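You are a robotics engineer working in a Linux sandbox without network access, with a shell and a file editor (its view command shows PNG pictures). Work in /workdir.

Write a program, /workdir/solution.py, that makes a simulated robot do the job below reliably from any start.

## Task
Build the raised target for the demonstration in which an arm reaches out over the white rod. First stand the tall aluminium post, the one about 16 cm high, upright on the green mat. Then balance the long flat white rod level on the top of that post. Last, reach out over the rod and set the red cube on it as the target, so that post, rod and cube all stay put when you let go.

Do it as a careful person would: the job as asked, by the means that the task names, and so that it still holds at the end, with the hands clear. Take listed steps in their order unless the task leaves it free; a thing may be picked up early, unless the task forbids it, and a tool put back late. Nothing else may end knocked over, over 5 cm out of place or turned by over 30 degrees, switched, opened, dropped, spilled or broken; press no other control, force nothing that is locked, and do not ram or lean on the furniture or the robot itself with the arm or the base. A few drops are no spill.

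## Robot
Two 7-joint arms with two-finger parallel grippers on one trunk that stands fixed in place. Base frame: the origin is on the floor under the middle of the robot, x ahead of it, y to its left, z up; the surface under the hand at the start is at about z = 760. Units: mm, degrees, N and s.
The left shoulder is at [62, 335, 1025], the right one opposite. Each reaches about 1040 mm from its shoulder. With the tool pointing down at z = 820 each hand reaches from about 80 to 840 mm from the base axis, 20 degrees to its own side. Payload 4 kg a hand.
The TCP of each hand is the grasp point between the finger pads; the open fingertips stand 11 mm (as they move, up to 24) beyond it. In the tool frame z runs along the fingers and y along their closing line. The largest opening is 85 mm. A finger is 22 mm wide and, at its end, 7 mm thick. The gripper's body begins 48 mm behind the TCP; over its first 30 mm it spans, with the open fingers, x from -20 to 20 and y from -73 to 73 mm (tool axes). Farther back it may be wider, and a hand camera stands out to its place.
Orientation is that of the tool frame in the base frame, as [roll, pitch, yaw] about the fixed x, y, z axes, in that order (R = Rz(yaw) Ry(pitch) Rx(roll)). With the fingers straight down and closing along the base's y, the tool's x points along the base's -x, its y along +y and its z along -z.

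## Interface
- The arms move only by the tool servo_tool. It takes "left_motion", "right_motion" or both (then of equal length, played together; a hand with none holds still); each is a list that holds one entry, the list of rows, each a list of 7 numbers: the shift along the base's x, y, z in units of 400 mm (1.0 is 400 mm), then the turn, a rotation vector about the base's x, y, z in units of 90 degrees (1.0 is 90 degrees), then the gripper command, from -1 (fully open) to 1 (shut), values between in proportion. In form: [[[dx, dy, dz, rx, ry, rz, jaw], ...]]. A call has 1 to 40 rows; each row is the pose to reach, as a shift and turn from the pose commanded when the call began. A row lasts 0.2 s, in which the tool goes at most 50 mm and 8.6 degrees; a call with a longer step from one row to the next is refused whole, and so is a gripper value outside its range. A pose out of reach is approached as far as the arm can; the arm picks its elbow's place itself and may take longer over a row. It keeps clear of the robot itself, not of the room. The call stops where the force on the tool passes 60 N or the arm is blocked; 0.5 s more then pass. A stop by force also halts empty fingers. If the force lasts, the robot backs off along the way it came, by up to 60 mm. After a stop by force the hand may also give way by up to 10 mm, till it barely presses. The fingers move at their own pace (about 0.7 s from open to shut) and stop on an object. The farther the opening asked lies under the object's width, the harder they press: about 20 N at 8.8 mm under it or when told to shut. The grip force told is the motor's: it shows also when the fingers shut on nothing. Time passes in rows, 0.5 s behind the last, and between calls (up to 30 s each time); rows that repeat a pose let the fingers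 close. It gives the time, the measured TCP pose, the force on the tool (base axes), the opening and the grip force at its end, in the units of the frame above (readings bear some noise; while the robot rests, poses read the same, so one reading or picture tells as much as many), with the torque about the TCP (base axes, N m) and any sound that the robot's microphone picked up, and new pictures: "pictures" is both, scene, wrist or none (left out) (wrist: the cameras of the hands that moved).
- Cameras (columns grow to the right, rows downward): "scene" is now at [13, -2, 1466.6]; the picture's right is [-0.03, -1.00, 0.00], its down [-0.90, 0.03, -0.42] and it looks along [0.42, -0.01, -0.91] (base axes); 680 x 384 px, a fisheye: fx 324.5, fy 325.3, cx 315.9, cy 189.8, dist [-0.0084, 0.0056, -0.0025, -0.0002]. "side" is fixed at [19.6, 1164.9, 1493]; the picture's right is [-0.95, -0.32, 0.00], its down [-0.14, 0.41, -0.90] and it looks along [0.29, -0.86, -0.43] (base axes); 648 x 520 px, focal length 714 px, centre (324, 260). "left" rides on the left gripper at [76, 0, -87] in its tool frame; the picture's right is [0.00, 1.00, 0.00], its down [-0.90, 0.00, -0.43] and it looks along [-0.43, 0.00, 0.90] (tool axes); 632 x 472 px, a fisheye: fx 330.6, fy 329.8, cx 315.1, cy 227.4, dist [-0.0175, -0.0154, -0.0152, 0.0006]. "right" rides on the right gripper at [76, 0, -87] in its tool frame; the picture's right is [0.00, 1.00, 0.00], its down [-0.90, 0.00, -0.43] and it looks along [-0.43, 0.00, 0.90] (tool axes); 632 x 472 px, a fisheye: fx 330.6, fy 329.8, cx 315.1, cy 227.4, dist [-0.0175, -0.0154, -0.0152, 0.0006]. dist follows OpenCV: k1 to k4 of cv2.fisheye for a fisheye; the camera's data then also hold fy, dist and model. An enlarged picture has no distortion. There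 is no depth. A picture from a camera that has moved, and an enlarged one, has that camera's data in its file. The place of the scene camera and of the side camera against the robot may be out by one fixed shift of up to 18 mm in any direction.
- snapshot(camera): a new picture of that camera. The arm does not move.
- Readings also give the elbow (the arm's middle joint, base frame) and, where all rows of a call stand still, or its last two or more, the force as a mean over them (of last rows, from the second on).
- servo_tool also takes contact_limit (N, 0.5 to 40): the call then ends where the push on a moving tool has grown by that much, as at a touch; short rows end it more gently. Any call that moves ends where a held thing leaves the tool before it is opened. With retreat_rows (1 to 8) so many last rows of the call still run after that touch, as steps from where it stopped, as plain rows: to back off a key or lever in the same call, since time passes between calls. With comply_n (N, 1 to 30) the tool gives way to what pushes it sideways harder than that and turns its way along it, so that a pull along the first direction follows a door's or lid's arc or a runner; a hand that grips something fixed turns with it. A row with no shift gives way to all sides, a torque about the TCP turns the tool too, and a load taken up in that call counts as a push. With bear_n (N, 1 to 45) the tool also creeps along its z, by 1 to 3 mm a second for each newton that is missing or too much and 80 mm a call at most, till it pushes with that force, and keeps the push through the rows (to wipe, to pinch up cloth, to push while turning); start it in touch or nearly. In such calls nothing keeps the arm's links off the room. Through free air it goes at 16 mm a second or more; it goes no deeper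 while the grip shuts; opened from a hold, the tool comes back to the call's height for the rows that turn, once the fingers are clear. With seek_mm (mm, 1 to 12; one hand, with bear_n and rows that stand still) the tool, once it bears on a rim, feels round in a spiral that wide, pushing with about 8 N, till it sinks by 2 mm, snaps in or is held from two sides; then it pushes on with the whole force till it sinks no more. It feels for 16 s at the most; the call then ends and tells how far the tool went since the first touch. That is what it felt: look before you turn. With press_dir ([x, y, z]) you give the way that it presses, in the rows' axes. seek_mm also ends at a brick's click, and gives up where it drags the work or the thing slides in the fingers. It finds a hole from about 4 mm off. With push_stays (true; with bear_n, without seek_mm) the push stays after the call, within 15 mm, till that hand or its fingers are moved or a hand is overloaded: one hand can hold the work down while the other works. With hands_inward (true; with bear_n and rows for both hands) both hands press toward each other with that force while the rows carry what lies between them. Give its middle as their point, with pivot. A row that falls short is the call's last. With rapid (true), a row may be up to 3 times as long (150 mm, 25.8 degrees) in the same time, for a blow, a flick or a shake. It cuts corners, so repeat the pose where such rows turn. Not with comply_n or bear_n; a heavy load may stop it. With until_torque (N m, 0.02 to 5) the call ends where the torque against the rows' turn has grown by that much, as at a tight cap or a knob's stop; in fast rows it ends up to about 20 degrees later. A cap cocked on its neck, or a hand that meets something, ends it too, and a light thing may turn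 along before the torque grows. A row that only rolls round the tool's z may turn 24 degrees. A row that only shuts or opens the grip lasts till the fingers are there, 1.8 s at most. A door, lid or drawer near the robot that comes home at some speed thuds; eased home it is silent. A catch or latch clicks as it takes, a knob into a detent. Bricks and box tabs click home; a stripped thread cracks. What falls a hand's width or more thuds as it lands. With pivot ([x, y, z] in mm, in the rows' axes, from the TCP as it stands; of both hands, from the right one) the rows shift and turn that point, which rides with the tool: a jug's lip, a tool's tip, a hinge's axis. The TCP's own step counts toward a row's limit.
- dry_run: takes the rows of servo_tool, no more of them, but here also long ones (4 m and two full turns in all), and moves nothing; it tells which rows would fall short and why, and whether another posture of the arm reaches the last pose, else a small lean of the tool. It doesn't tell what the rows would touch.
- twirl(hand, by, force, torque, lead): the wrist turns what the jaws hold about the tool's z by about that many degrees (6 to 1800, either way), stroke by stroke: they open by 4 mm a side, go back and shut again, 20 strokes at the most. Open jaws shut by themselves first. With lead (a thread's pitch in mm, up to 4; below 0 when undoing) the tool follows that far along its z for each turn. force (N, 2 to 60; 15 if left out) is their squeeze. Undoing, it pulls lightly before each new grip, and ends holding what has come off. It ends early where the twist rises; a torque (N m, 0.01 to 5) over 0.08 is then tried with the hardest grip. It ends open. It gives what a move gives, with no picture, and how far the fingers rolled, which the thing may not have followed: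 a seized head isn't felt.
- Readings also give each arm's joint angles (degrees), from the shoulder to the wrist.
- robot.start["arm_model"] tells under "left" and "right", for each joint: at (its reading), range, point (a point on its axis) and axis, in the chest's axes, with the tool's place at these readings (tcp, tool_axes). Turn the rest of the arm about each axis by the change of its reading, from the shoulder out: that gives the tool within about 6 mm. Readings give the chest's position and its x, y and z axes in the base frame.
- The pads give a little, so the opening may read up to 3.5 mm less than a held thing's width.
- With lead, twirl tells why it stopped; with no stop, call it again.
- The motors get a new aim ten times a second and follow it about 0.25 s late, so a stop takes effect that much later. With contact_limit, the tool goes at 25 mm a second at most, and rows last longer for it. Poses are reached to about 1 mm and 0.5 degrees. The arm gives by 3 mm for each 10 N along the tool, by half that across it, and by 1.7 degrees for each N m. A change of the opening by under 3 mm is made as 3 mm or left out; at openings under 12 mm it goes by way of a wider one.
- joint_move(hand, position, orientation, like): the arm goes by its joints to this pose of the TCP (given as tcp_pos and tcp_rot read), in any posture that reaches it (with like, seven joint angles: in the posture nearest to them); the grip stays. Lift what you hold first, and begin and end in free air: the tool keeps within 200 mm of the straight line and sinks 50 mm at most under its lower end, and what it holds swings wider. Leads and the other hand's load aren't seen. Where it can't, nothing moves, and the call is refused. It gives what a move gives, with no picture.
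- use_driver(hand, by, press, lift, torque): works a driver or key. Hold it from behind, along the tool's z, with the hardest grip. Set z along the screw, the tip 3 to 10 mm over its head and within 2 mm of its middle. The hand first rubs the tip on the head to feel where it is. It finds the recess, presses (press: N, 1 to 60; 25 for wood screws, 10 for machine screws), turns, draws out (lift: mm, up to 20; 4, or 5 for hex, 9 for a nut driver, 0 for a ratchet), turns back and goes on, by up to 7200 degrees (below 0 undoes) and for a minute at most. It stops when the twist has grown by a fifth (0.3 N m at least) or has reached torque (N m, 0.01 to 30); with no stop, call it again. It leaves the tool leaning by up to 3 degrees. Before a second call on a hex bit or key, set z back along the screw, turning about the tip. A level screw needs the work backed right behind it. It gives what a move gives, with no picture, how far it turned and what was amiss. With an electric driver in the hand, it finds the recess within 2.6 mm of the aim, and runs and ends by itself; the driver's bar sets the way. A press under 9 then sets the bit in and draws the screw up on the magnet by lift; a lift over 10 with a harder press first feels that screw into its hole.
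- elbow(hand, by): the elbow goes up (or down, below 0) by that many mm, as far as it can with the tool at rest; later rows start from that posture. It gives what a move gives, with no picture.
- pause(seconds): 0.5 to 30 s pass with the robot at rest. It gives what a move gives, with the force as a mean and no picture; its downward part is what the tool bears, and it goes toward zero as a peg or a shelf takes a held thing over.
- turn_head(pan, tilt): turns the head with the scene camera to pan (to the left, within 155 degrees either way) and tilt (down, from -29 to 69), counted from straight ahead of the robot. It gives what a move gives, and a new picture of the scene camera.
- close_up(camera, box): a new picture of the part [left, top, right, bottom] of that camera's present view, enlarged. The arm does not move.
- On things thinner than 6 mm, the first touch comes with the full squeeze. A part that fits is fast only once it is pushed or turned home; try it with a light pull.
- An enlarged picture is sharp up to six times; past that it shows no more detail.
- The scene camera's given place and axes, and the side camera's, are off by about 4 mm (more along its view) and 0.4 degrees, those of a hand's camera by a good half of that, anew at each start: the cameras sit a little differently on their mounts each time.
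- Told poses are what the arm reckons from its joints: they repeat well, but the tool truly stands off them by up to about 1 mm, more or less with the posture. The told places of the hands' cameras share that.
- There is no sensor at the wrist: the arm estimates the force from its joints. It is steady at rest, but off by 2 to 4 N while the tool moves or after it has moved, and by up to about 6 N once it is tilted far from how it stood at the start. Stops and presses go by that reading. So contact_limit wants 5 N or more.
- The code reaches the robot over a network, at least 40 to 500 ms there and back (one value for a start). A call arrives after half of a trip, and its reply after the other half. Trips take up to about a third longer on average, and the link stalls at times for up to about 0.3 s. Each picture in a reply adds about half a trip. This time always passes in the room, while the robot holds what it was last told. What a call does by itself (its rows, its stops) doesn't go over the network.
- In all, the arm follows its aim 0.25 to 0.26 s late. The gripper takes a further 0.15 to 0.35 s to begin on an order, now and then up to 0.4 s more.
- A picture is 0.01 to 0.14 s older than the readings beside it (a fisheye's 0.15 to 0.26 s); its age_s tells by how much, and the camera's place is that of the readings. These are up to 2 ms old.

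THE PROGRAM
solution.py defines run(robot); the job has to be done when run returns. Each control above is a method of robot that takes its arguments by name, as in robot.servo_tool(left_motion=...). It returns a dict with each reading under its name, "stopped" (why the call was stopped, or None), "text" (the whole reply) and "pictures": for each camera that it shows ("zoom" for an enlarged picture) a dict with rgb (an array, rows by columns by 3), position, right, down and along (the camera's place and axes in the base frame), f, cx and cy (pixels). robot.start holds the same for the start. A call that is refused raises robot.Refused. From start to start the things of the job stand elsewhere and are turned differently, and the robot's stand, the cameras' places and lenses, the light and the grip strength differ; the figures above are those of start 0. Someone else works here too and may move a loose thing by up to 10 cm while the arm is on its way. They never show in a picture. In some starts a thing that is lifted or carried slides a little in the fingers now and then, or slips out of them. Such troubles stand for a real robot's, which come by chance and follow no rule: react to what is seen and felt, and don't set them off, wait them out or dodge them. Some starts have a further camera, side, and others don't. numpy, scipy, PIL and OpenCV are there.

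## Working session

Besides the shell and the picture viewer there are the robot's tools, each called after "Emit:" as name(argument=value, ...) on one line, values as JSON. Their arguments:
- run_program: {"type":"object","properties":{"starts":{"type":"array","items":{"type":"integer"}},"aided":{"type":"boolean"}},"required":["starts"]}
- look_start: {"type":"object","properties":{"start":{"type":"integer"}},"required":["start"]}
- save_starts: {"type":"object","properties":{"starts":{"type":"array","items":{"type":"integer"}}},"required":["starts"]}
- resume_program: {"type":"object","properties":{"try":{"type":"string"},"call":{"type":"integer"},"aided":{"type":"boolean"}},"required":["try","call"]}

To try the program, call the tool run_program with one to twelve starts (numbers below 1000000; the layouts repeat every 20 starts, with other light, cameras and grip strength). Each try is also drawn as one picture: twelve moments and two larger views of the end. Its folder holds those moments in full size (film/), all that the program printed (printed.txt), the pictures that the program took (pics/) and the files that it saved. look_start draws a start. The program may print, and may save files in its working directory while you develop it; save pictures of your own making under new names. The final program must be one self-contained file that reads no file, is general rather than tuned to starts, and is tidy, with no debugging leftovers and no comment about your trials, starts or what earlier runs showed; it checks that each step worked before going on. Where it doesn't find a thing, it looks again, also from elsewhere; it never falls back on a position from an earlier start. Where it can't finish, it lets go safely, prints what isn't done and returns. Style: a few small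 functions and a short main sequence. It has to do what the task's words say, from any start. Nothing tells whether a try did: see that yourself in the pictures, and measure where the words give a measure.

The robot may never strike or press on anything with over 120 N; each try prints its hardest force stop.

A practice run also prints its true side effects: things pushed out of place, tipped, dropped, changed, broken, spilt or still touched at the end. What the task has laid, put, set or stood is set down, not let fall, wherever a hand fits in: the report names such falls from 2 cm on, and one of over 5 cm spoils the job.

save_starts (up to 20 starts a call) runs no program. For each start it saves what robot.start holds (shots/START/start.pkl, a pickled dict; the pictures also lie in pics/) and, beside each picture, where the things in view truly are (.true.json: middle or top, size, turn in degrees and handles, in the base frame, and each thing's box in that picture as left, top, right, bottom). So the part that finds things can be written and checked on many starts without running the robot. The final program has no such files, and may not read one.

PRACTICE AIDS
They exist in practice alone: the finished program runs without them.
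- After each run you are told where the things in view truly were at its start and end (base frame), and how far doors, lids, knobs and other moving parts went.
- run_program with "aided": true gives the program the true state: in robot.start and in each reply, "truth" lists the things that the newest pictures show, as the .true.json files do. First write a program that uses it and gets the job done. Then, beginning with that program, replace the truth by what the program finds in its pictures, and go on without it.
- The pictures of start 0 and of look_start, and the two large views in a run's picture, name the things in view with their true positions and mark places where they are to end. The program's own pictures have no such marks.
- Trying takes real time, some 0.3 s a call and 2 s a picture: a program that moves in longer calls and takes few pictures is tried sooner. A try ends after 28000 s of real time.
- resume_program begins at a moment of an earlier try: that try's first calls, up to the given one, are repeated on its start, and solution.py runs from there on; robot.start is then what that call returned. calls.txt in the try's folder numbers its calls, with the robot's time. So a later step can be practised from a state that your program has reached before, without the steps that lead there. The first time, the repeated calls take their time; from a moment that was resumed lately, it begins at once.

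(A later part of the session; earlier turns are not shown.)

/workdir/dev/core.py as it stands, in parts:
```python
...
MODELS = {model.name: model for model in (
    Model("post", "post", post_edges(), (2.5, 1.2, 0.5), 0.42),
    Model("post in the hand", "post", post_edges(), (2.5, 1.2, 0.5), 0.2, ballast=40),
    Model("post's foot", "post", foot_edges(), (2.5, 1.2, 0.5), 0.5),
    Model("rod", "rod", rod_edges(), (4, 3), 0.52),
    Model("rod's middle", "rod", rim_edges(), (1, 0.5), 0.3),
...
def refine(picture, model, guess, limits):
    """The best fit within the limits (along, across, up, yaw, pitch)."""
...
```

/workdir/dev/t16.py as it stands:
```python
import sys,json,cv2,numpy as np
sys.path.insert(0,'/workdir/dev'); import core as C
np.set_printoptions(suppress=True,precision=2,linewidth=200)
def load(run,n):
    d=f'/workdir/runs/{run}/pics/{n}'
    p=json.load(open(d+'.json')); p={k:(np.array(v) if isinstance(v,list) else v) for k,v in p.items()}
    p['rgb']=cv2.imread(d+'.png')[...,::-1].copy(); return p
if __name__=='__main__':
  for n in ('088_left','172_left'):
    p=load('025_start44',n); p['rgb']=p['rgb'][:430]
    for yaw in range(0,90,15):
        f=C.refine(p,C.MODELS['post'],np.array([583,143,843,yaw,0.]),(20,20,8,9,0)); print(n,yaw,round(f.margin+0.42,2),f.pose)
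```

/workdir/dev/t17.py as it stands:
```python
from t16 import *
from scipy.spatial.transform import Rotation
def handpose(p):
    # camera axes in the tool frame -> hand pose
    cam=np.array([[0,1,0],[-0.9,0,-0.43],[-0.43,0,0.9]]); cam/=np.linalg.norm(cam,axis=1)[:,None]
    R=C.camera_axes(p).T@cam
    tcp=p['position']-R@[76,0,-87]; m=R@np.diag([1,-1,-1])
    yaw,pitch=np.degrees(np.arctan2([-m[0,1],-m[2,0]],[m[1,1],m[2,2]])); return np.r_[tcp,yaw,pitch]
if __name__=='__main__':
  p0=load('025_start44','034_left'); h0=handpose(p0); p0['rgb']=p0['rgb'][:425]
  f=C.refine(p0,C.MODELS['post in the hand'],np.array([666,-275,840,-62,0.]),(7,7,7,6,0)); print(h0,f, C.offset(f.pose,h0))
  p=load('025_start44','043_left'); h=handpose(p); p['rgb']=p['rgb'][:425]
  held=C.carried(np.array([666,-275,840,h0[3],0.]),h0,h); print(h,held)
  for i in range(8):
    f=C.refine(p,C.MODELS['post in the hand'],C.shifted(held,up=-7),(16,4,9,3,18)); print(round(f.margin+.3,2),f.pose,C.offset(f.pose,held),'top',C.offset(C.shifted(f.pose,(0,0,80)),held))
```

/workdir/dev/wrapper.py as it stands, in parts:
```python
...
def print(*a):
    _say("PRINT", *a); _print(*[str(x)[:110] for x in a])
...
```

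View /workdir/runs/029_start73/film.png

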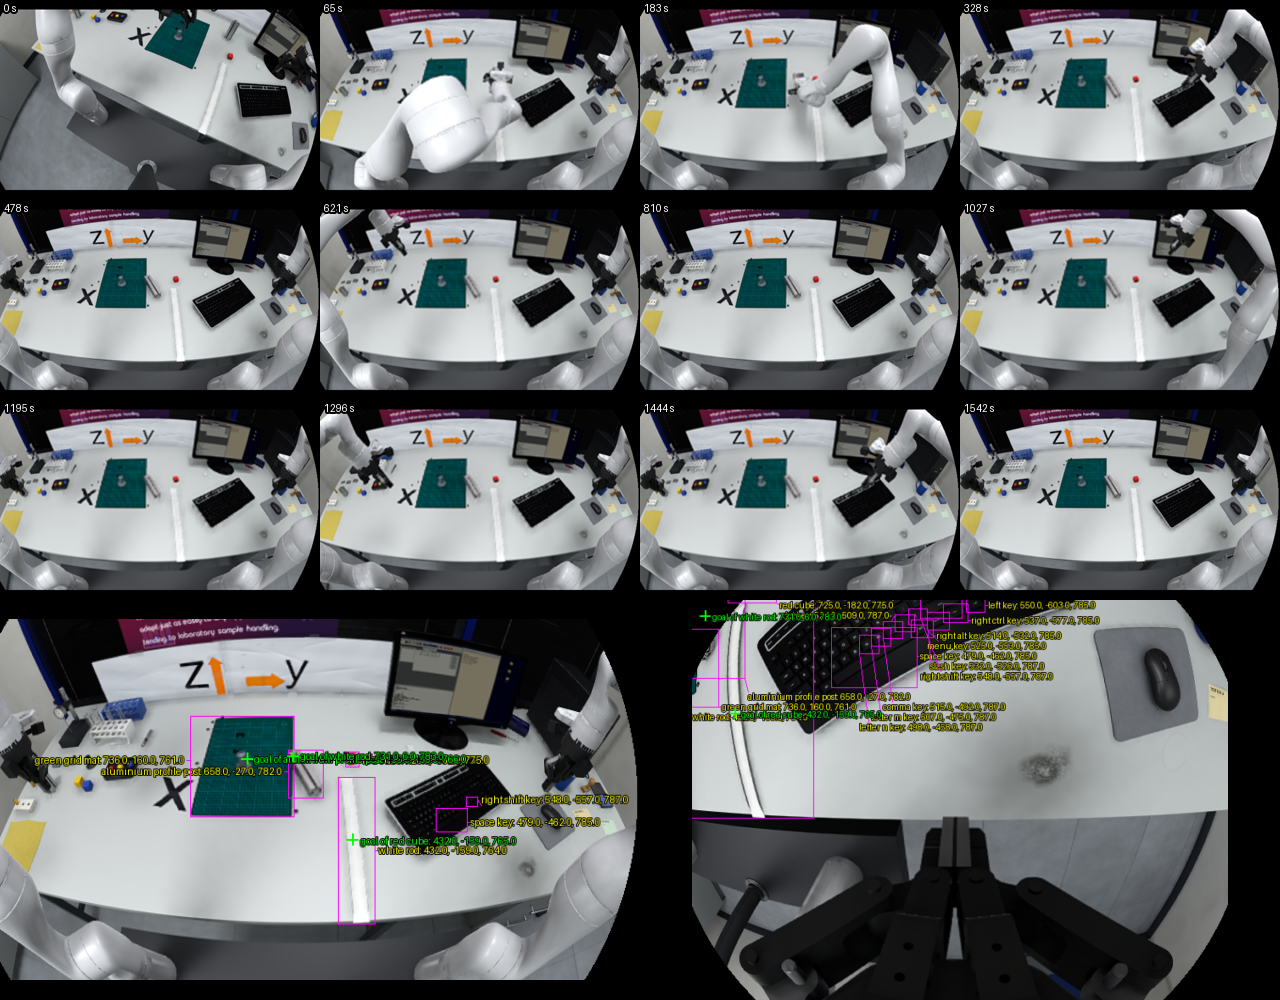

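View /workdir/runs/029_start72/film.png

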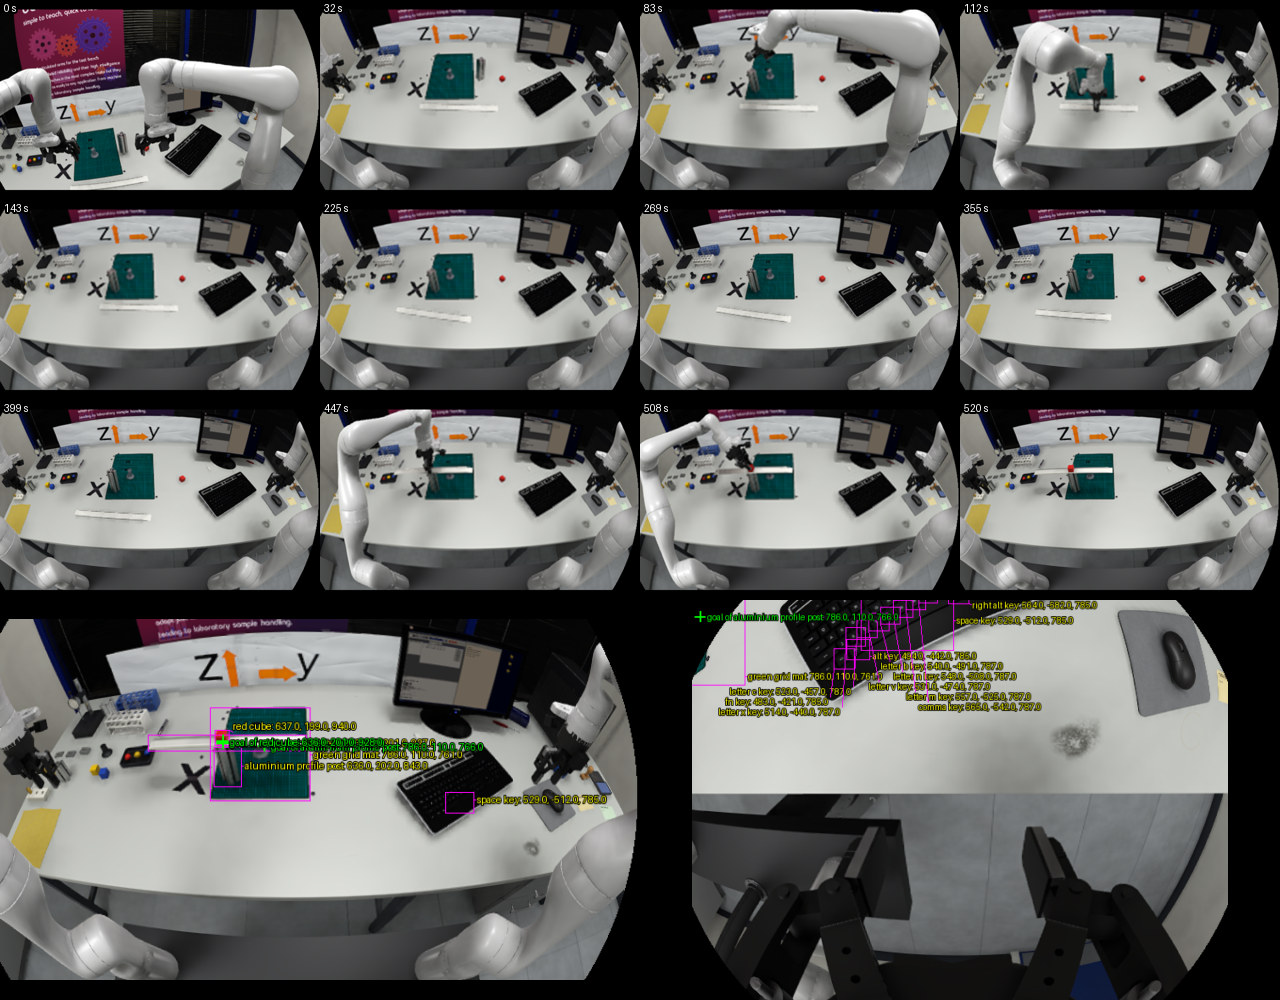

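```bash
cd /workdir; ls runs/029_start73/pics | grep png | tr '\n' ' ' | cut -c1-2500; echo; sed -n 130,200p runs/029_start73/calls.txt | tr '\n' ';'
```

```text
000_left.png 000_right.png 000_scene.png 000_side.png 010_scene.png 011_scene.png 012_zoom.png 013_zoom.png 015_zoom.png 017_zoom.png 018_zoom.png 019_zoom.png 020_zoom.png 021_zoom.png 027_left.png 028_zoom.png 031_left.png 033_left.png 047_scene.png 048_scene.png 049_zoom.png 050_zoom.png 052_zoom.png 053_zoom.png 054_zoom.png 056_zoom.png 057_zoom.png 058_zoom.png 065_right.png 066_zoom.png 069_right.png 071_right.png 081_scene.png 082_scene.png 083_zoom.png 084_zoom.png 085_zoom.png 087_zoom.png 088_zoom.png 090_zoom.png 091_zoom.png 092_zoom.png 099_right.png 100_zoom.png 102_right.png 105_right.png 115_scene.png 116_scene.png 117_zoom.png 118_zoom.png 119_zoom.png 120_zoom.png 122_zoom.png 123_zoom.png 124_zoom.png 125_zoom.png 130_right.png 131_zoom.png 133_right.png 135_right.png 146_scene.png 147_scene.png 148_zoom.png 149_zoom.png 150_zoom.png 151_zoom.png 152_zoom.png 153_zoom.png 155_zoom.png 156_zoom.png 157_zoom.png 160_right.png 161_zoom.png 162_zoom.png 164_zoom.png 165_zoom.png 170_right.png 171_zoom.png 172_zoom.png 173_zoom.png 175_zoom.png 180_left.png 181_zoom.png 182_zoom.png 184_zoom.png 189_left.png 190_zoom.png 191_zoom.png 195_scene.png 196_scene.png 197_zoom.png 198_zoom.png 199_zoom.png 200_zoom.png 201_zoom.png 202_zoom.png 203_zoom.png 205_zoom.png 206_zoom.png 207_zoom.png 208_zoom.png 211_left.png 212_zoom.png 213_zoom.png 214_zoom.png 216_zoom.png 221_left.png 222_zoom.png 223_zoom.png 224_zoom.png 225_zoom.png 231_right.png 232_zoom.png 233_zoom.png 234_zoom.png 240_right.png 241_zoom.png 242_zoom.png 245_scene.png 246_scene.png 247_zoom.png 248_zoom.png 249_zoom.png 250_zoom.png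 251_zoom.png 252_zoom.png 253_zoom.png 254_zoom.png 255_zoom.png 259_left.png 260_zoom.png 261_zoom.png 262_zoom.png 267_left.png 268_zoom.png 270_zoom.png 275_right.png 276_zoom.png 277_zoom.png 283_right.png 284_zoom.png 285_zoom.png 286_zoom.png 287_zoom.png 290_scene.png 291_scene.png 292_zoom.png 293_zoom.png 294_zoom.png 295_zoom.png 296_zoom.png 297_zoom.png 298_zoom.png 299_zoom.png 300_zoom.png 301_zoom.png 302_zoom.png 306_left.png 307_zoom.png 308_zoom.png 313_left.png 314_zoom.png 315_zoom.png 321_right.png 322_zoom.png 323_zoom.png 328_right.png 329_zoom.png 330_zoom.png 331_zoom.png 335_scene.png 336_scene.png 337_zoom.png 338_zoom.png 339_zoom.png 340_zoom.png 341_zoom.png 342_zoom.png 343_zoom.png 344_zoom.png 345_zoom.png 346_zoom.png 349_right.png 350_zoom.png 352_zoom.png 357_right.png 358_zoom.png 359_zoom.png 360_zoom.png 361_

130 292.9 s servo_tool;131 295.8 s servo_tool;132 295.9 s snapshot;133 299.9 s close_up;134 305.9 s close_up;135 306.8 s close_up;136 307.5 s close_up;137 311.0 s servo_tool;138 311.7 s joint_move;139 312.5 s servo_tool;140 315.1 s servo_tool;141 315.1 s snapshot;142 319.2 s close_up;143 321.4 s close_up;144 328.0 s close_up;145 328.9 s close_up;146 332.2 s servo_tool;147 333.0 s joint_move;148 333.7 s servo_tool;149 336.8 s servo_tool;150 336.9 s snapshot;151 341.2 s close_up;152 348.4 s close_up;153 349.1 s close_up;154 352.6 s servo_tool;155 353.4 s joint_move;156 354.2 s servo_tool;157 356.8 s servo_tool;158 356.8 s snapshot;159 361.7 s close_up;160 369.3 s close_up;161 372.4 s servo_tool;162 373.2 s joint_move;163 374.2 s turn_head;164 374.3 s snapshot;165 378.7 s close_up;166 381.4 s close_up;167 384.2 s close_up;168 390.7 s close_up;169 391.4 s close_up;170 392.2 s close_up;171 394.2 s close_up;172 395.9 s close_up;173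 396.3 s close_up;174 396.6 s close_up;175 399.1 s close_up;176 400.2 s servo_tool;177 403.1 s servo_tool;178 403.2 s snapshot;179 408.0 s close_up;180 414.3 s close_up;181 415.0 s close_up;182 415.5 s close_up;183 419.0 s servo_tool;184 419.8 s joint_move;185 420.5 s servo_tool;186 423.1 s servo_tool;187 423.1 s snapshot;188 427.6 s close_up;189 433.4 s close_up;190 434.2 s close_up;191 434.8 s close_up;192 437.9 s servo_tool;193 438.6 s joint_move;194 439.4 s servo_tool;195 442.5 s servo_tool;196 442.5 s snapshot;197 446.6 s close_up;198 453.4 s close_up;199 453.9 s close_up;200 457.4 s servo_tool;
```

```bash
cd /workdir; sed -n 56,317p runs/029_start72/calls.txt | awk '{printf "%s:%s:%s ", $1,$2,substr($4,1,5)}' | fold -w 200; cat dev/wrapper.py
```

```text
56:109.2:servo 57:109.3:snaps 58:111.8:servo 59:111.9:snaps 60:113.5:servo 61:114.2:servo 62:119.1:servo 63:120.0:servo 64:121.9:servo 65:123.3:servo 66:124.1:servo 67:125.7:servo 68:127.1:servo 69:12
8.8:servo 70:133.2:servo 71:134.3:joint 72:135.4:turn_ 73:135.7:snaps 74:135.8:close 75:137.6:close 76:139.1:close 77:141.2:close 78:141.5:close 79:143.3:close 80:143.9:dry_r 81:148.6:servo 82:148.7:s
naps 83:149.8:close 84:150.1:close 85:150.4:close 86:153.4:servo 87:153.5:snaps 88:156.0:servo 89:156.1:snaps 90:157.6:servo 91:158.4:servo 92:163.3:servo 93:164.1:servo 94:166.0:servo 95:167.4:servo 
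96:168.2:servo 97:171.0:servo 98:173.6:servo 99:175.0:servo 100:176.4:servo 101:180.6:servo 102:182.1:joint 103:183.2:turn_ 104:183.3:snaps 105:183.4:close 106:185.0:close 107:186.7:close 108:188.7:cl
ose 109:189.0:close 110:190.9:close 111:191.3:dry_r 112:195.7:servo 113:195.8:snaps 114:197.3:close 115:197.7:close 116:197.9:close 117:200.8:servo 118:200.9:snaps 119:203.4:servo 120:203.5:snaps 121:
205.1:servo 122:206.0:servo 123:210.8:servo 124:211.5:servo 125:213.4:servo 126:214.8:servo 127:215.6:servo 128:217.4:servo 129:218.8:servo 130:220.4:servo 131:224.6:servo 132:225.6:joint 133:226.7:tu
rn_ 134:226.8:snaps 135:227.0:close 136:229.0:close 137:230.8:close 138:232.7:close 139:234.8:close 140:235.2:dry_r 141:239.5:servo 142:239.6:snaps 143:241.3:close 144:241.7:close 145:241.9:close 146:
244.9:servo 147:245.0:snaps 148:247.5:servo 149:247.6:snaps 150:249.2:servo 151:250.0:servo 152:254.8:servo 153:255.7:servo 154:257.5:servo 155:258.9:servo 156:260.3:servo 157:262.7:servo 158:266.7:se
rvo 159:267.9:joint 160:268.9:turn_ 161:269.1:snaps 162:269.2:close 163:270.7:close 164:272.5:close 165:274.4:close 166:276.2:close 167:276.7:dry_r 168:281.0:servo 169:281.1:snaps 170:282.4:close 171:
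282.8:close 172:283.1:close 173:286.0:servo 174:286.1:snaps 175:288.5:servo 176:288.6:snaps 177:290.1:servo 178:290.9:servo 179:295.9:servo 180:296.7:servo 181:298.6:servo 182:299.9:servo 183:301.3:se
rvo 184:303.6:servo 185:307.7:servo 186:308.6:joint 187:309.7:turn_ 188:309.9:snaps 189:310.0:close 190:311.9:close 191:313.8:close 192:315.7:close 193:318.5:close 194:318.9:dry_r 195:323.5:servo 196:
323.6:snaps 197:324.8:close 198:325.1:close 199:325.3:close 200:328.2:servo 201:328.3:snaps 202:330.8:servo 203:330.9:snaps 204:332.5:servo 205:333.2:servo 206:337.9:servo 207:338.7:servo 208:340.7:se
rvo 209:342.1:servo 210:342.8:servo 211:345.1:servo 212:346.5:servo 213:347.9:servo 214:352.6:servo 215:353.8:joint 216:354.9:turn_ 217:355.0:snaps 218:355.1:close 219:357.0:close 220:359.2:close 221:
361.2:close 222:361.5:close 223:361.8:close 224:364.4:close 225:364.9:dry_r 226:369.3:servo 227:369.4:snaps 228:370.9:close 229:371.2:close 230:371.5:close 231:374.5:servo 232:374.5:snaps 233:377.1:se
rvo 234:377.4:snaps 235:379.3:servo 236:380.1:servo 237:384.5:servo 238:385.3:servo 239:387.2:servo 240:388.4:servo 241:389.8:servo 242:392.2:servo 243:396.4:servo 244:397.4:joint 245:398.5:turn_ 246:
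398.7:snaps 247:398.8:close 248:400.5:close 249:402.6:close 250:404.9:close 251:407.1:close 252:407.7:dry_r 253:412.3:servo 254:412.4:snaps 255:414.0:close 256:414.3:close 257:414.6:close 258:417.7:se
rvo 259:417.8:snaps 260:420.3:servo 261:420.4:snaps 262:422.0:servo 263:422.8:servo 264:427.6:servo 265:428.4:servo 266:429.8:servo 267:431.2:servo 268:432.0:servo 269:434.8:servo 270:436.8:servo 271:
437.9:servo 272:437.9:snaps 273:440.6:servo 274:442.0:servo 275:446.8:servo 276:448.2:servo 277:450.0:servo 278:451.0:servo 279:455.4:servo 280:456.6:joint 281:457.7:turn_ 282:457.8:snaps 283:458.0:cl
ose 284:460.6:close 285:461.1:close 286:463.7:close 287:464.2:dry_r 288:470.1:servo 289:471.7:servo 290:471.8:snaps 291:473.8:close 292:475.7:servo 293:475.8:snaps 294:478.8:servo 295:478.9:snaps 296:
480.6:servo 297:482.1:servo 298:485.1:servo 299:491.5:servo 300:493.5:servo 301:494.2:servo 302:495.4:servo 303:499.1:servo 304:499.9:servo 305:502.1:servo 306:502.9:servo 307:505.1:servo 308:505.9:se
rvo 309:508.4:servo 310:509.8:servo 311:511.6:servo 312:512.5:servo 313:516.9:servo 314:519.0:joint 315:520.0:turn_ 316:520.1:snaps 317:520.3:close 

# ---- development logging (not part of the final program)
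import pickle, sys, time, traceback
np.set_printoptions(suppress=True, precision=1, linewidth=220)
_N = {"post": "aluminium profile post", "rod": "white rod", "cube": "red cube"}
_LOG, _T, _OUT = [], {}, []
def _say(*a): _OUT.append(" ".join(str(x) for x in a))
def _where():
    return ">".join(f.name for f in traceback.extract_stack() if f.name in ("survey", "find_from_elsewhere", "approach", "take", "aim_post", "aim_rod", "aim_cube", "put", "put_back", "park", "confirm", "turn_over"))
class _Proxy:
    def __init__(s, r): s.r = r; s.start = r.start; s.Refused = r.Refused; s.n = 0
    def __getattr__(s, name):
        def call(**k):
            s.n += 1
            r = getattr(s.r, name)(**k)
            for t in r.get("truth") or []:
                for kind, n in _N.items():
                    if t["name"] == n:
                        new = np.r_[t["centre"], t["yaw"], t["tilt"]]
                        if kind not in _T or np.abs(new - _T[kind]).max() > 1.5: _say("   TRUTH", kind, new)
                        _T[kind] = new
            if name in ("snapshot", "close_up"):
                for c, p in r["pictures"].items():
                    p["id"] = len(_LOG)
                    _LOG.append(dict(tag=_where() + ("_zoom" if c == "zoom" else ""), cam=k["camera"], pic=p, truth=dict(_T), call=s.n,
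                                     **{a: b for a, b in r.items() if "tcp" in a or "width" in a}))
            elif name == "dry_run":
                if "fall short" in r["text"]: _say("   dry", list(k)[0], r["text"][:160])
            elif name not in ("turn_head", "pause"):
                h = k.get("hand") or list(k)[0].split("_")[0]
                _say(f"#{s.n} {r['clock']:.1f} {_where()} {name} {h}", np.array(r[h + "_tcp_pos"]), np.array(r[h + "_tcp_rot"]).round(), "w", r[h + "_gripper_width"], "F", np.array(r[h + "_contact_force"]).round(),
                     "e", round(r[h + "_elbow"][2]), "q", np.round(r[h + "_joint angles"]).astype(int), "lim" if "contact_limit" in k else "", (r["stopped"] or "")[:90])
            return r
        return call
_refine = refine
def refine(picture, model, guess, limits):
    fit = _refine(picture, model, guess, limits)
    kind, pose, err = model.kind, fit.pose, ""
    if kind in _T:
        t = _T[kind]; err = np.r_[offset(pose, np.r_[t[:4], 0]) if kind == "rod" else pose[:3] - t[:3], wrap(pose[3] - t[3], 180 if kind == "rod" else 90)]
    _say(f"   fit {_where()} pic{picture.get('id')} {model.name} {fit.margin + model.least_score:.2f}", pose, "err", err)
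    return fit
_centred = centred
def centred(robot, picture, rod):
    out = _centred(robot, picture, rod)
    if "rod" in _T: _say("CENTRED before", offset(rod, np.r_[_T["rod"][:4], 0]), "after", offset(out, np.r_[_T["rod"][:4], 0]))
    return out
_plan = plan
def plan(scene, kind, *a):
    out = _plan(scene, kind, *a); _say("PLAN", kind, out[0].name, out[1].lean, round(out[1].short), *out[2:]); return out
_print = print
def print(*a):
    _say("PRINT", *a); _print(*[str(x)[:110] for x in a])
_run = run
def run(robot):
    try:
        robot = _Proxy(robot)
        if "_before" in globals(): _before(robot)
        _run(robot)
    finally:
        open("log.txt", "w").write("\n".join(_OUT) + "\n")
        for e in _LOG: e["pic"] = dict(e["pic"], rgb=cv2.imencode(".png", e["pic"]["rgb"])[1])
        pickle.dump(_LOG, open("log.pkl", "wb"))
```

```bash
cd /workdir; python -c "
import cv2,numpy as np
def m(run,names,out):
    ims=[cv2.imread(f'runs/{run}/pics/{n}.png') for n in names]
    o=[]
    for im,n in zip(ims,names):
        s=min(420/im.shape[1],330/im.shape[0]); im=cv2.resize(im,None,fx=s,fy=s); c=np.zeros((330,420,3),np.uint8); c[:im.shape[0],:im.shape[1]]=im; cv2.putText(c,n,(3,14),0,.5,(0,0,255),1); o.append(c)
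    while len(o)%3: o.append(o[0]*0)
    cv2.imwrite(out,np.vstack([np.hstack(o[i:i+3]) for i in range(0,len(o),3)]))
m('029_start73','148_zoom 149_zoom 150_zoom 151_zoom 152_zoom 160_right 161_zoom 162_zoom 164_zoom 180_left 181_zoom 182_zoom'.split(),'dev/a.png')
"
```

```text
(no output)
```

View /workdir/dev/a.png

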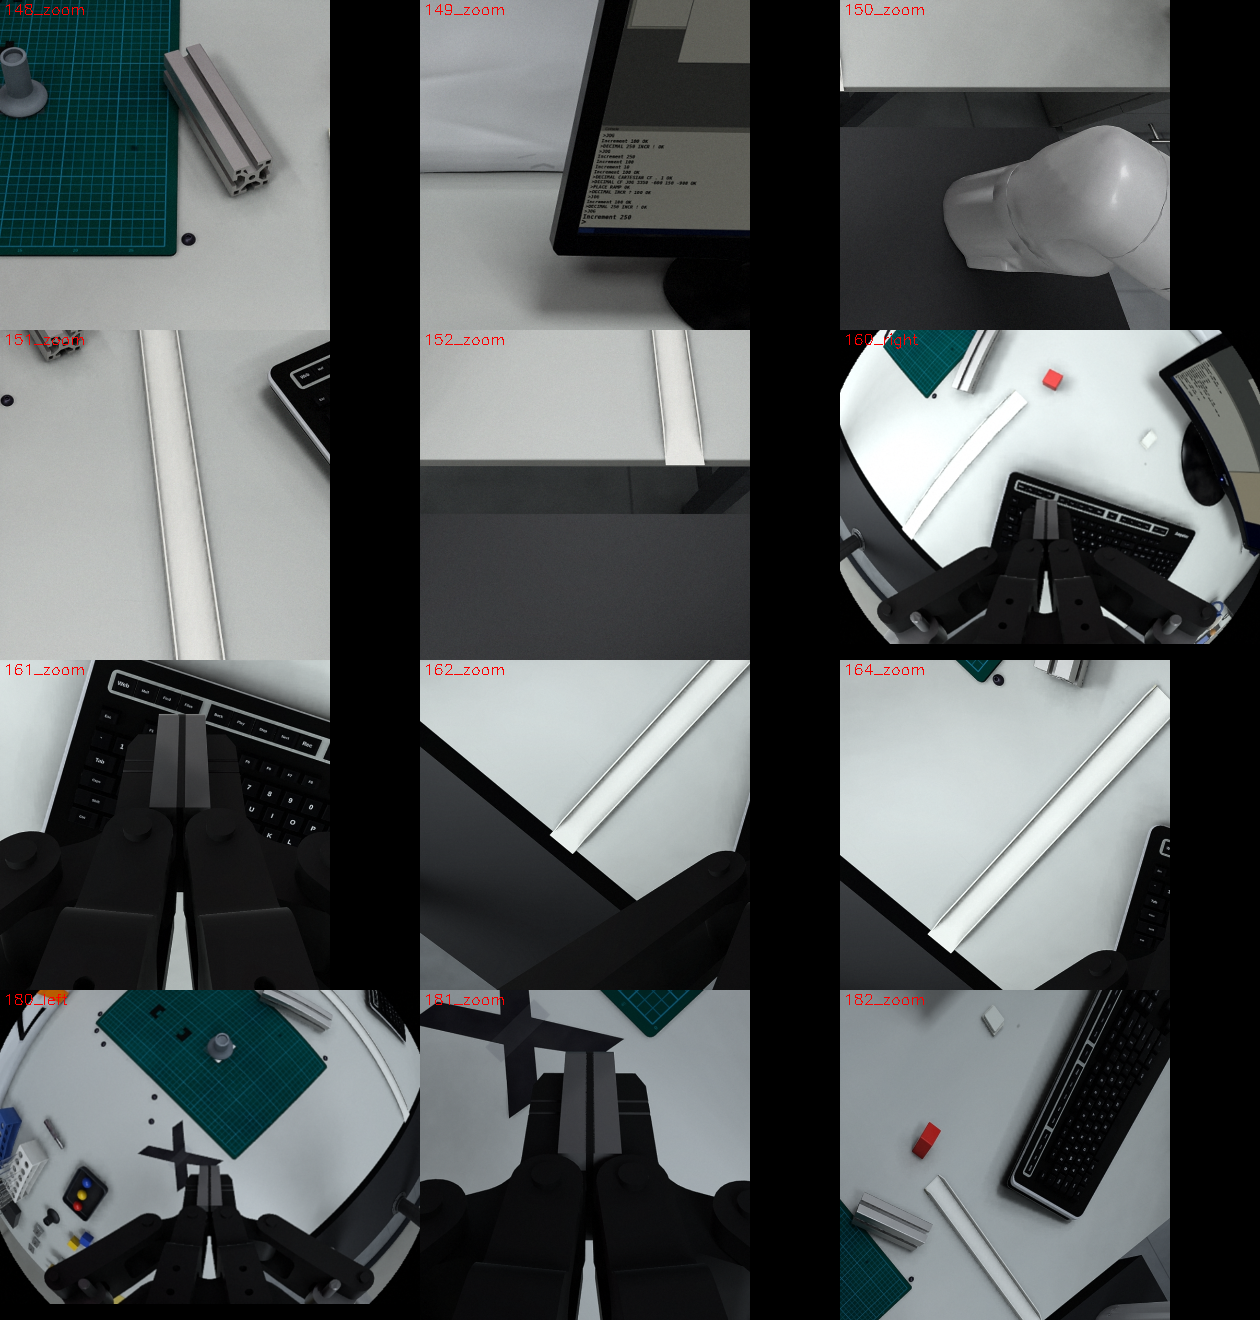

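```bash
cd /workdir/dev; cat > mg.py <<'E'
import cv2,numpy as np,sys
def m(run,names,out='/workdir/dev/a.png',W=420,H=330):
    ims=[cv2.imread(f'/workdir/runs/{run}/pics/{n}.png') for n in names]
    o=[]
    for im,n in zip(ims,names):
        s=min(W/im.shape[1],H/im.shape[0]); im=cv2.resize(im,None,fx=s,fy=s); c=np.zeros((H,W,3),np.uint8); c[:im.shape[0],:im.shape[1]]=im; cv2.putText(c,n,(3,14),0,.5,(0,0,255),1); o.append(c)
    while len(o)%3: o.append(o[0]*0)
    cv2.imwrite(out,np.vstack([np.hstack(o[i:i+3]) for i in range(0,len(o),3)]))
if __name__=='__main__': m(sys.argv[1],sys.argv[2:])
E
python mg.py 029_start73 011_scene 033_left 048_scene 065_right 071_right 082_scene 099_right 105_right 116_scene 130_right 135_right 147_scene
cat > t23.py <<'E'
from t17 import *
for n in '027_left 033_left 065_right 071_right 099_right 105_right 130_right 135_right'.split():
    print(n,handpose(load('029_start73',n)))
g=np.array([658,-27,782,24,90.])
for n in ('147_scene','148_zoom','182_zoom','180_left'):
    p=load('029_start73',n)
    for i in range(3):
        f=C.refine(p,C.MODELS['post'],g,np.array((20,20,20,20,0))); print(n,round(f.margin+.42,2),f.pose)
E
python t23.py
```

```text
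027_left [817.82 -77.66 993.03 -35.69 -70.21]
033_left [ 901.76 -139.9   891.02  -36.87  -70.3 ]
065_right [588.7  -71.41 912.38   6.78 -30.22]
071_right [649.08 -69.2  787.68   6.32 -30.22]
099_right [542.51 -78.65 910.05   7.9  -45.08]
105_right [622.93 -70.89 788.16   7.86 -45.13]
130_right [675.78 -48.13 898.84  12.12  -5.14]
135_right [692.08 -48.28 786.15  12.15  -4.96]
147_scene 0.46 [644.09 -20.01 794.62  23.75  90.  ]
147_scene 0.46 [644.66 -20.01 794.07  23.74  90.  ]
147_scene 0.46 [644.56 -20.   794.18  23.72  90.  ]
148_zoom 0.55 [644.56 -22.24 790.37  23.89  90.  ]
148_zoom 0.55 [644.55 -22.23 790.44  23.9   90.  ]
148_zoom 0.55 [644.98 -22.29 789.9   23.89  90.  ]
182_zoom 0.68 [655.9  -26.32 782.71  23.36  90.  ]
182_zoom 0.68 [655.83 -26.1  783.05  23.36  90.  ]
182_zoom 0.68 [655.9  -26.27 782.79  23.35  90.  ]
180_left 0.6 [656.76 -23.92 786.46  23.71  90.  ]
180_left 0.6 [656.78 -23.89 786.47  23.71  90.  ]
180_left 0.6 [656.72 -23.93 786.47  23.72  90.  ]
```

View /workdir/dev/a.png

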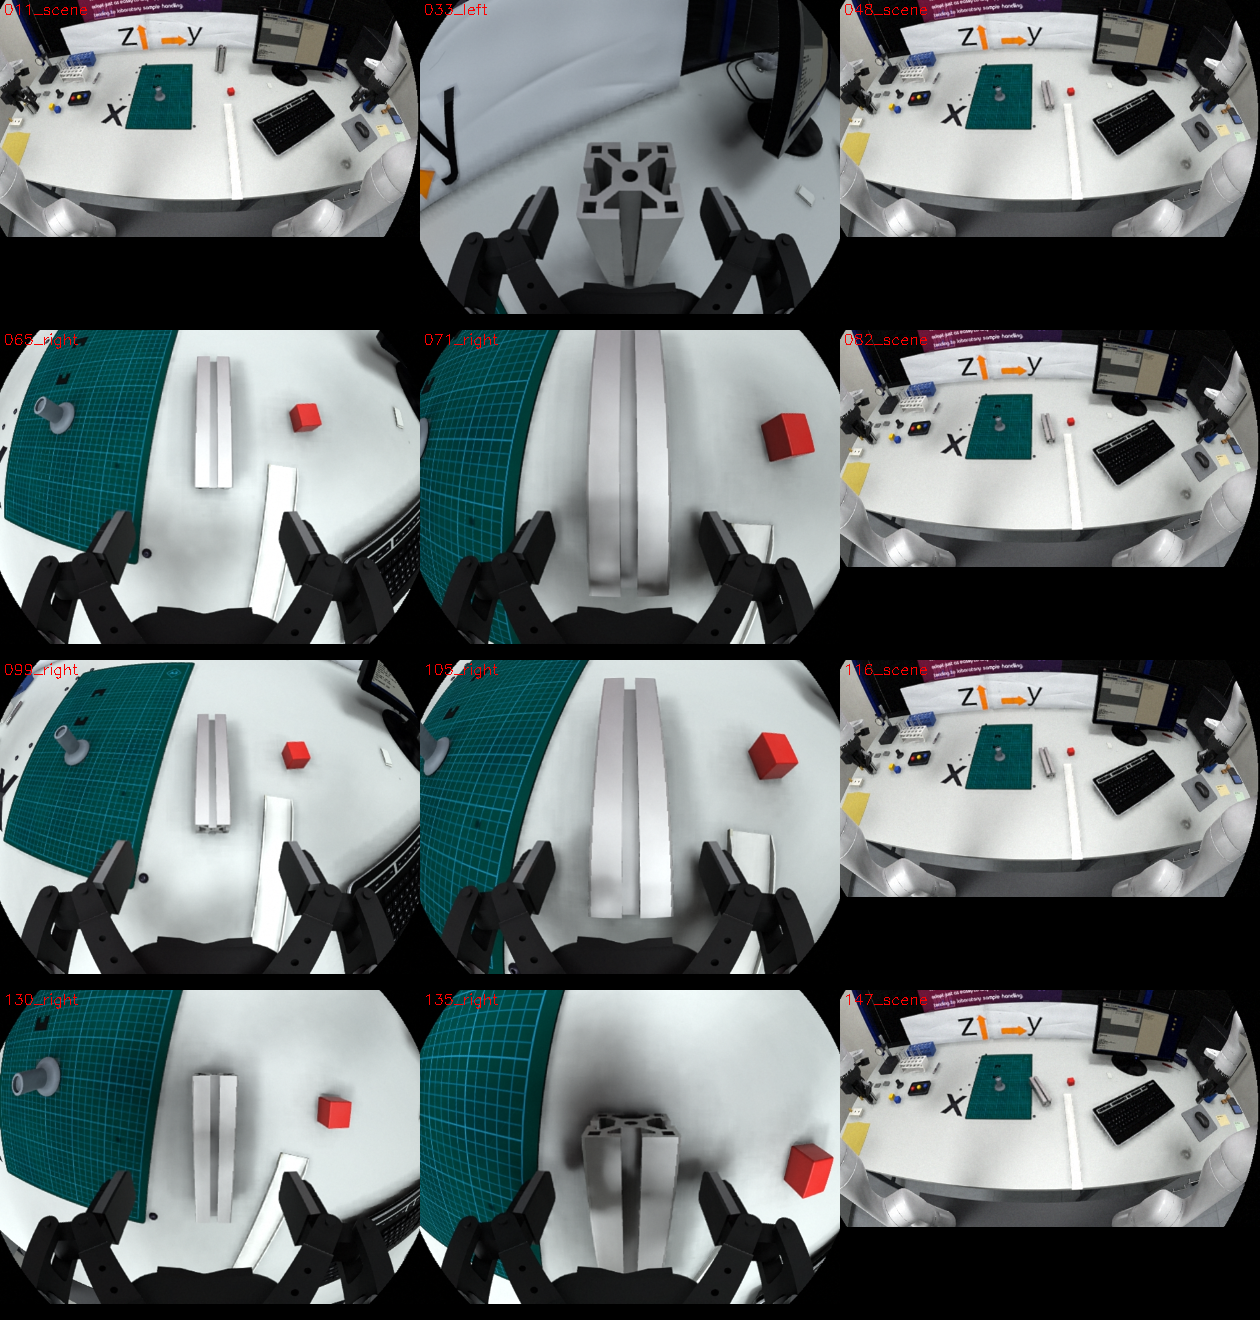

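```bash
cd /workdir/dev; ls ../runs/029_start72/pics | grep -E "(left|scene).png" | tr '\n' ' '; python - <<'E'
import os,mg
fs=sorted(f[:-4] for f in os.listdir('/workdir/runs/029_start72/pics') if f.endswith('_left.png'))
from t17 import *
for n in fs: print(n,handpose(load('029_start72',n)))
mg.m('029_start72',fs[3:25:3]+fs[1:2])
E
```

```text
000_left.png 000_scene.png 011_scene.png 012_scene.png 054_scene.png 055_scene.png 067_left.png 072_left.png 075_left.png 091_scene.png 092_scene.png 102_left.png 108_left.png 110_left.png 126_scene.png 127_scene.png 137_left.png 142_left.png 144_left.png 159_scene.png 160_scene.png 169_left.png 174_left.png 176_left.png 188_scene.png 189_scene.png 197_left.png 203_left.png 205_left.png 217_scene.png 218_scene.png 226_left.png 232_left.png 234_left.png 248_scene.png 249_scene.png 259_left.png 265_left.png 267_left.png 279_scene.png 280_scene.png 288_left.png 293_left.png 296_left.png 307_left.png 317_scene.png 318_scene.png 326_left.png 329_left.png 331_left.png 353_scene.png 354_scene.png 000_left [ 427.9   167.27 1102.5   179.97   -0.08]
067_left [ 506.49   60.04 1049.15   88.05  -18.93]
072_left [505.32  54.64 838.94  88.01  -0.12]
075_left [501.55  54.42 794.85  88.03  -0.18]
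102_left [ 506.79   59.21 1048.67   88.78  -18.9 ]
108_left [504.58  54.92 839.51  88.06  -0.37]
110_left [501.74  53.97 794.14  88.5    0.03]
137_left [ 475.59  210.36 1049.04   85.26  -18.81]
142_left [474.81 203.93 838.76  85.33  -0.49]
144_left [470.75 204.41 794.42  85.29  -0.06]
169_left [ 459.03  210.56 1049.19   82.24  -18.88]
174_left [459.1  205.13 839.24  82.24  -0.12]
176_left [455.25 205.73 794.17  81.74  -0.24]
197_left [ 461.5   211.37 1049.98   81.98  -19.15]
203_left [460.45 205.57 837.94  82.29   0.03]
205_left [457.43 206.16 795.45  82.32   0.03]
226_left [ 459.53  211.87 1048.48  -97.25  -19.15]
232_left [457.68 208.93 839.27 -97.27  -0.17]
234_left [455.01 208.93 794.16 -97.75   0.34]
259_left [ 456.68  211.17 1048.63   86.62  -18.96]
265_left [455.4  207.23 839.25  86.17  -0.04]
267_left [452.27 207.38 794.51  86.18  -0.07]
288_left [ 453.63  213.66 1049.37  -92.77  -18.91]
293_left [450.79 210.41 839.26 -93.3   -0.11]
296_left [449.31 211.01 793.94 -93.27  -0.12]
307_left [548.81 202.26 992.04 -89.89   0.11]
326_left [ 691.46 -173.39  923.57  -54.89  -30.21]
329_left [ 694.29 -199.07  844.62  -54.84  -29.84]
331_left [ 710.97 -221.01  797.52  -54.86  -29.86]
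```

View /workdir/dev/a.png

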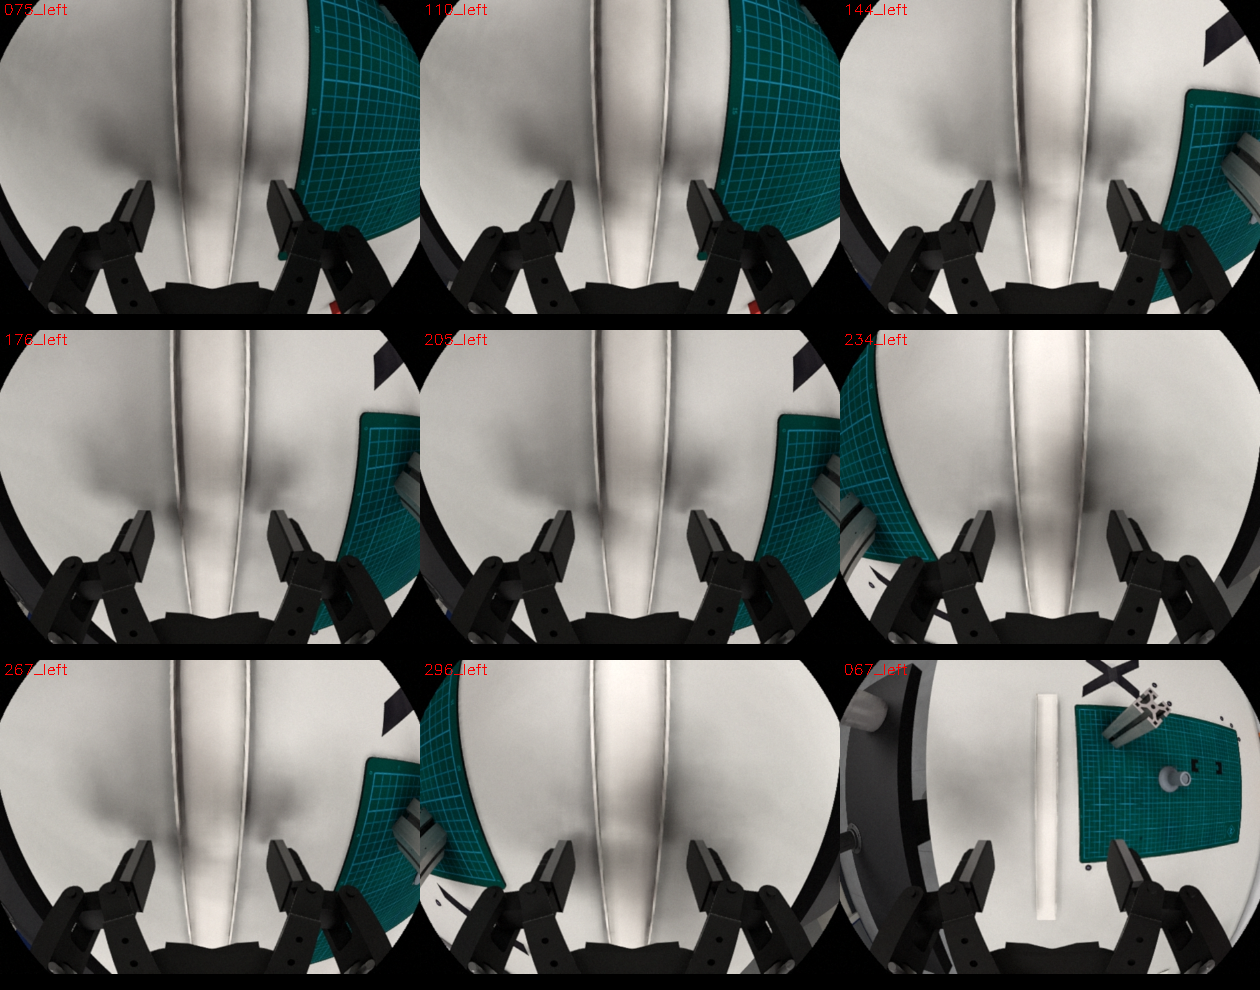

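```bash
cd /workdir; cat > solution.py <<'E'
def run(robot):
    print(robot.start["text"][:900])
    robot.pause(seconds=1)
E
```

```text
(no output)
```

Emit:
resume_program(try="029_start72", call=157)

```text
start 72: the program ran to its end; ended at 264 s after 1 calls; force stops 0; side effects: rod was dropped, not set down; picture: runs/030_start72/film.png
truly, at the start (base frame, mm): aluminium profile post middle [733.0, -80.0, 840.0], turned -58.0 degrees; green grid mat middle [786.0, 110.0, 761.0], turned -90.0 degrees; white rod middle [502.0, 57.0, 764.0], turned -92.0 degrees; aluminium post top top [733.0, -80.0, 920.0], turned -60.0 degrees; red cube middle [716.0, -226.0, 775.0], turned -56.0 degrees; grave key middle [537.0, -359.0, 791.0], slid to -0.0 (shut 0.0, open 3.0); esc key middle [557.0, -349.0, 793.0], slid to -0.0 (shut 0.0, open 3.0); tab key middle [522.0, -372.0, 790.0], slid to -0.0 (shut 0.0, open 3.0); caps key middle [506.0, -382.0, 788.0], slid to -0.0 (shut 0.0, open 3.0); media web key middle [585.0, -340.0, 793.0], slid to -0.0 (shut 0.0, open 1.0); ctrl key middle [471.0, -397.0, 785.0], slid to -0.0 (shut 0.0, open 3.0); one key middle [546.0, -376.0, 791.0], slid to -0.0 (shut 0.0, open 3.0); shift key middle [492.0, -395.0, 787.0], slid to -0.0 (shut 0.0, open 3.0); letter q key middle [533.0, -393.0, 790.0], slid to -0.0 (shut 0.0, open 3.0); media mail key middle [593.0, -357.0, 793.0], slid to -0.0 (shut 0.0, open 1.0); letter a key middle [518.0, -406.0, 788.0], slid to -0.0 (shut 0.0, open 3.0)
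truly, at the end (base frame, mm): aluminium profile post middle [636.0, 202.0, 843.0], turned -45.0 degrees; green grid mat middle [786.0, 110.0, 761.0], turned -90.0 degrees; white rod middle [458.0, 208.0, 764.0], turned -98.0 degrees; aluminium post top top [636.0, 202.0, 923.0], turned -47.0 degrees; red cube middle [716.0, -226.0, 775.0], turned -56.0 degrees; space key middle [529.0, -512.0, 785.0], slid to -0.0 (shut 0.0, open 3.0); alt key middle [494.0, -442.0, 785.0], slid to -0.0 (shut 0.0, open 3.0); letter b key middle [540.0, -491.0, 787.0], slid to -0.0 (shut 0.0, open 3.0); letter n key middle [548.0, -508.0, 787.0], slid to -0.0 (shut 0.0, open 3.0); letter v key middle [531.0, -474.0, 787.0], slid to -0.0 (shut 0.0, open 3.0); letter m key middle [557.0, -525.0, 787.0], slid to -0.0 (shut 0.0, open 3.0); right alt key middle [564.0, -582.0, 785.0], slid to -0.0 (shut 0.0, open 3.0); letter c key middle [523.0, -457.0, 787.0], slid to -0.0 (shut 0.0, open 3.0); comma key middle [565.0, -542.0, 787.0], slid to -0.0 (shut 0.0, open 3.0); fn key middle [483.0, -421.0, 785.0], slid to -0.0 (shut 0.0, open 3.0); letter x key middle [514.0, -440.0, 787.0], slid to -0.0 (shut 0.0, open 3.0)
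truly, parts that move: grave key slides from 0 (shut) to 3 (open) mm: -0 at the start, -0 to -0 on the way, -0 at the end; esc key slides from 0 (shut) to 3 (open) mm: -0 at the start, -0 to -0 on the way, -0 at the end; tab key slides from 0 (shut) to 3 (open) mm: -0 at the start, -0 to -0 on the way, -0 at the end; caps key slides from 0 (shut) to 3 (open) mm: -0 at the start, -0 to -0 on the way, -0 at the end; media web key slides from 0 (shut) to 1 (open) mm: -0 at the start, -0 to -0 on the way, -0 at the end; ctrl key slides from 0 (shut) to 3 (open) mm: -0 at the start, -0 to -0 on the way, -0 at the end; one key slides from 0 (shut) to 3 (open) mm: -0 at the start, -0 to -0 on the way, -0 at the end; shift key slides from 0 (shut) to 3 (open) mm: -0 at the start, -0 to -0 on the way, -0 at the end
clock: 262.7
left_tcp_pos: [454.9, 206.4, 1079.9]
left_tcp_rot: [-179.7, 0.2, 81.9]
left_contact_force: [-1.2, 0.1, -0.4]
left_torque: [0.03, -0.36, 0.11]
left_gripper_width: 0.0
left_grip_force: 22.1
left_joint angles: [25.7, 14.1, 11.5, 83.9, -3.0, 82.4, -96.0]
left_elbow: [155.9, 289.9, 1433.1]
right_tcp_pos: [380.1, -580.3, 1080.1]
right_tcp_rot: [179.9, 0.1, 0.1]
right_contact_force: [1.0, -0.2, 1.3]
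right_torque: [0.23, 0.14, -0.06]
right_gripper_width: 64.3
right_grip_force: 0.0
right_joint angles: [-37.9, 13.1, 0.2, 85.2, 0.1, 81.7, 38.3]
right_elbow: [132.1, -393.0, 1435.0]
left joints allow a turn about the tool's z of: [330.0, -80.0]
chest position: [-0.0, -0.0, 1024.9]
chest axes: [[1.0, 0.0, 0.0], [0.0, 1.0, 0.0], [0.0, 0.0, 1.0]]
head pan, tilt: [0.0, 53.0]
```

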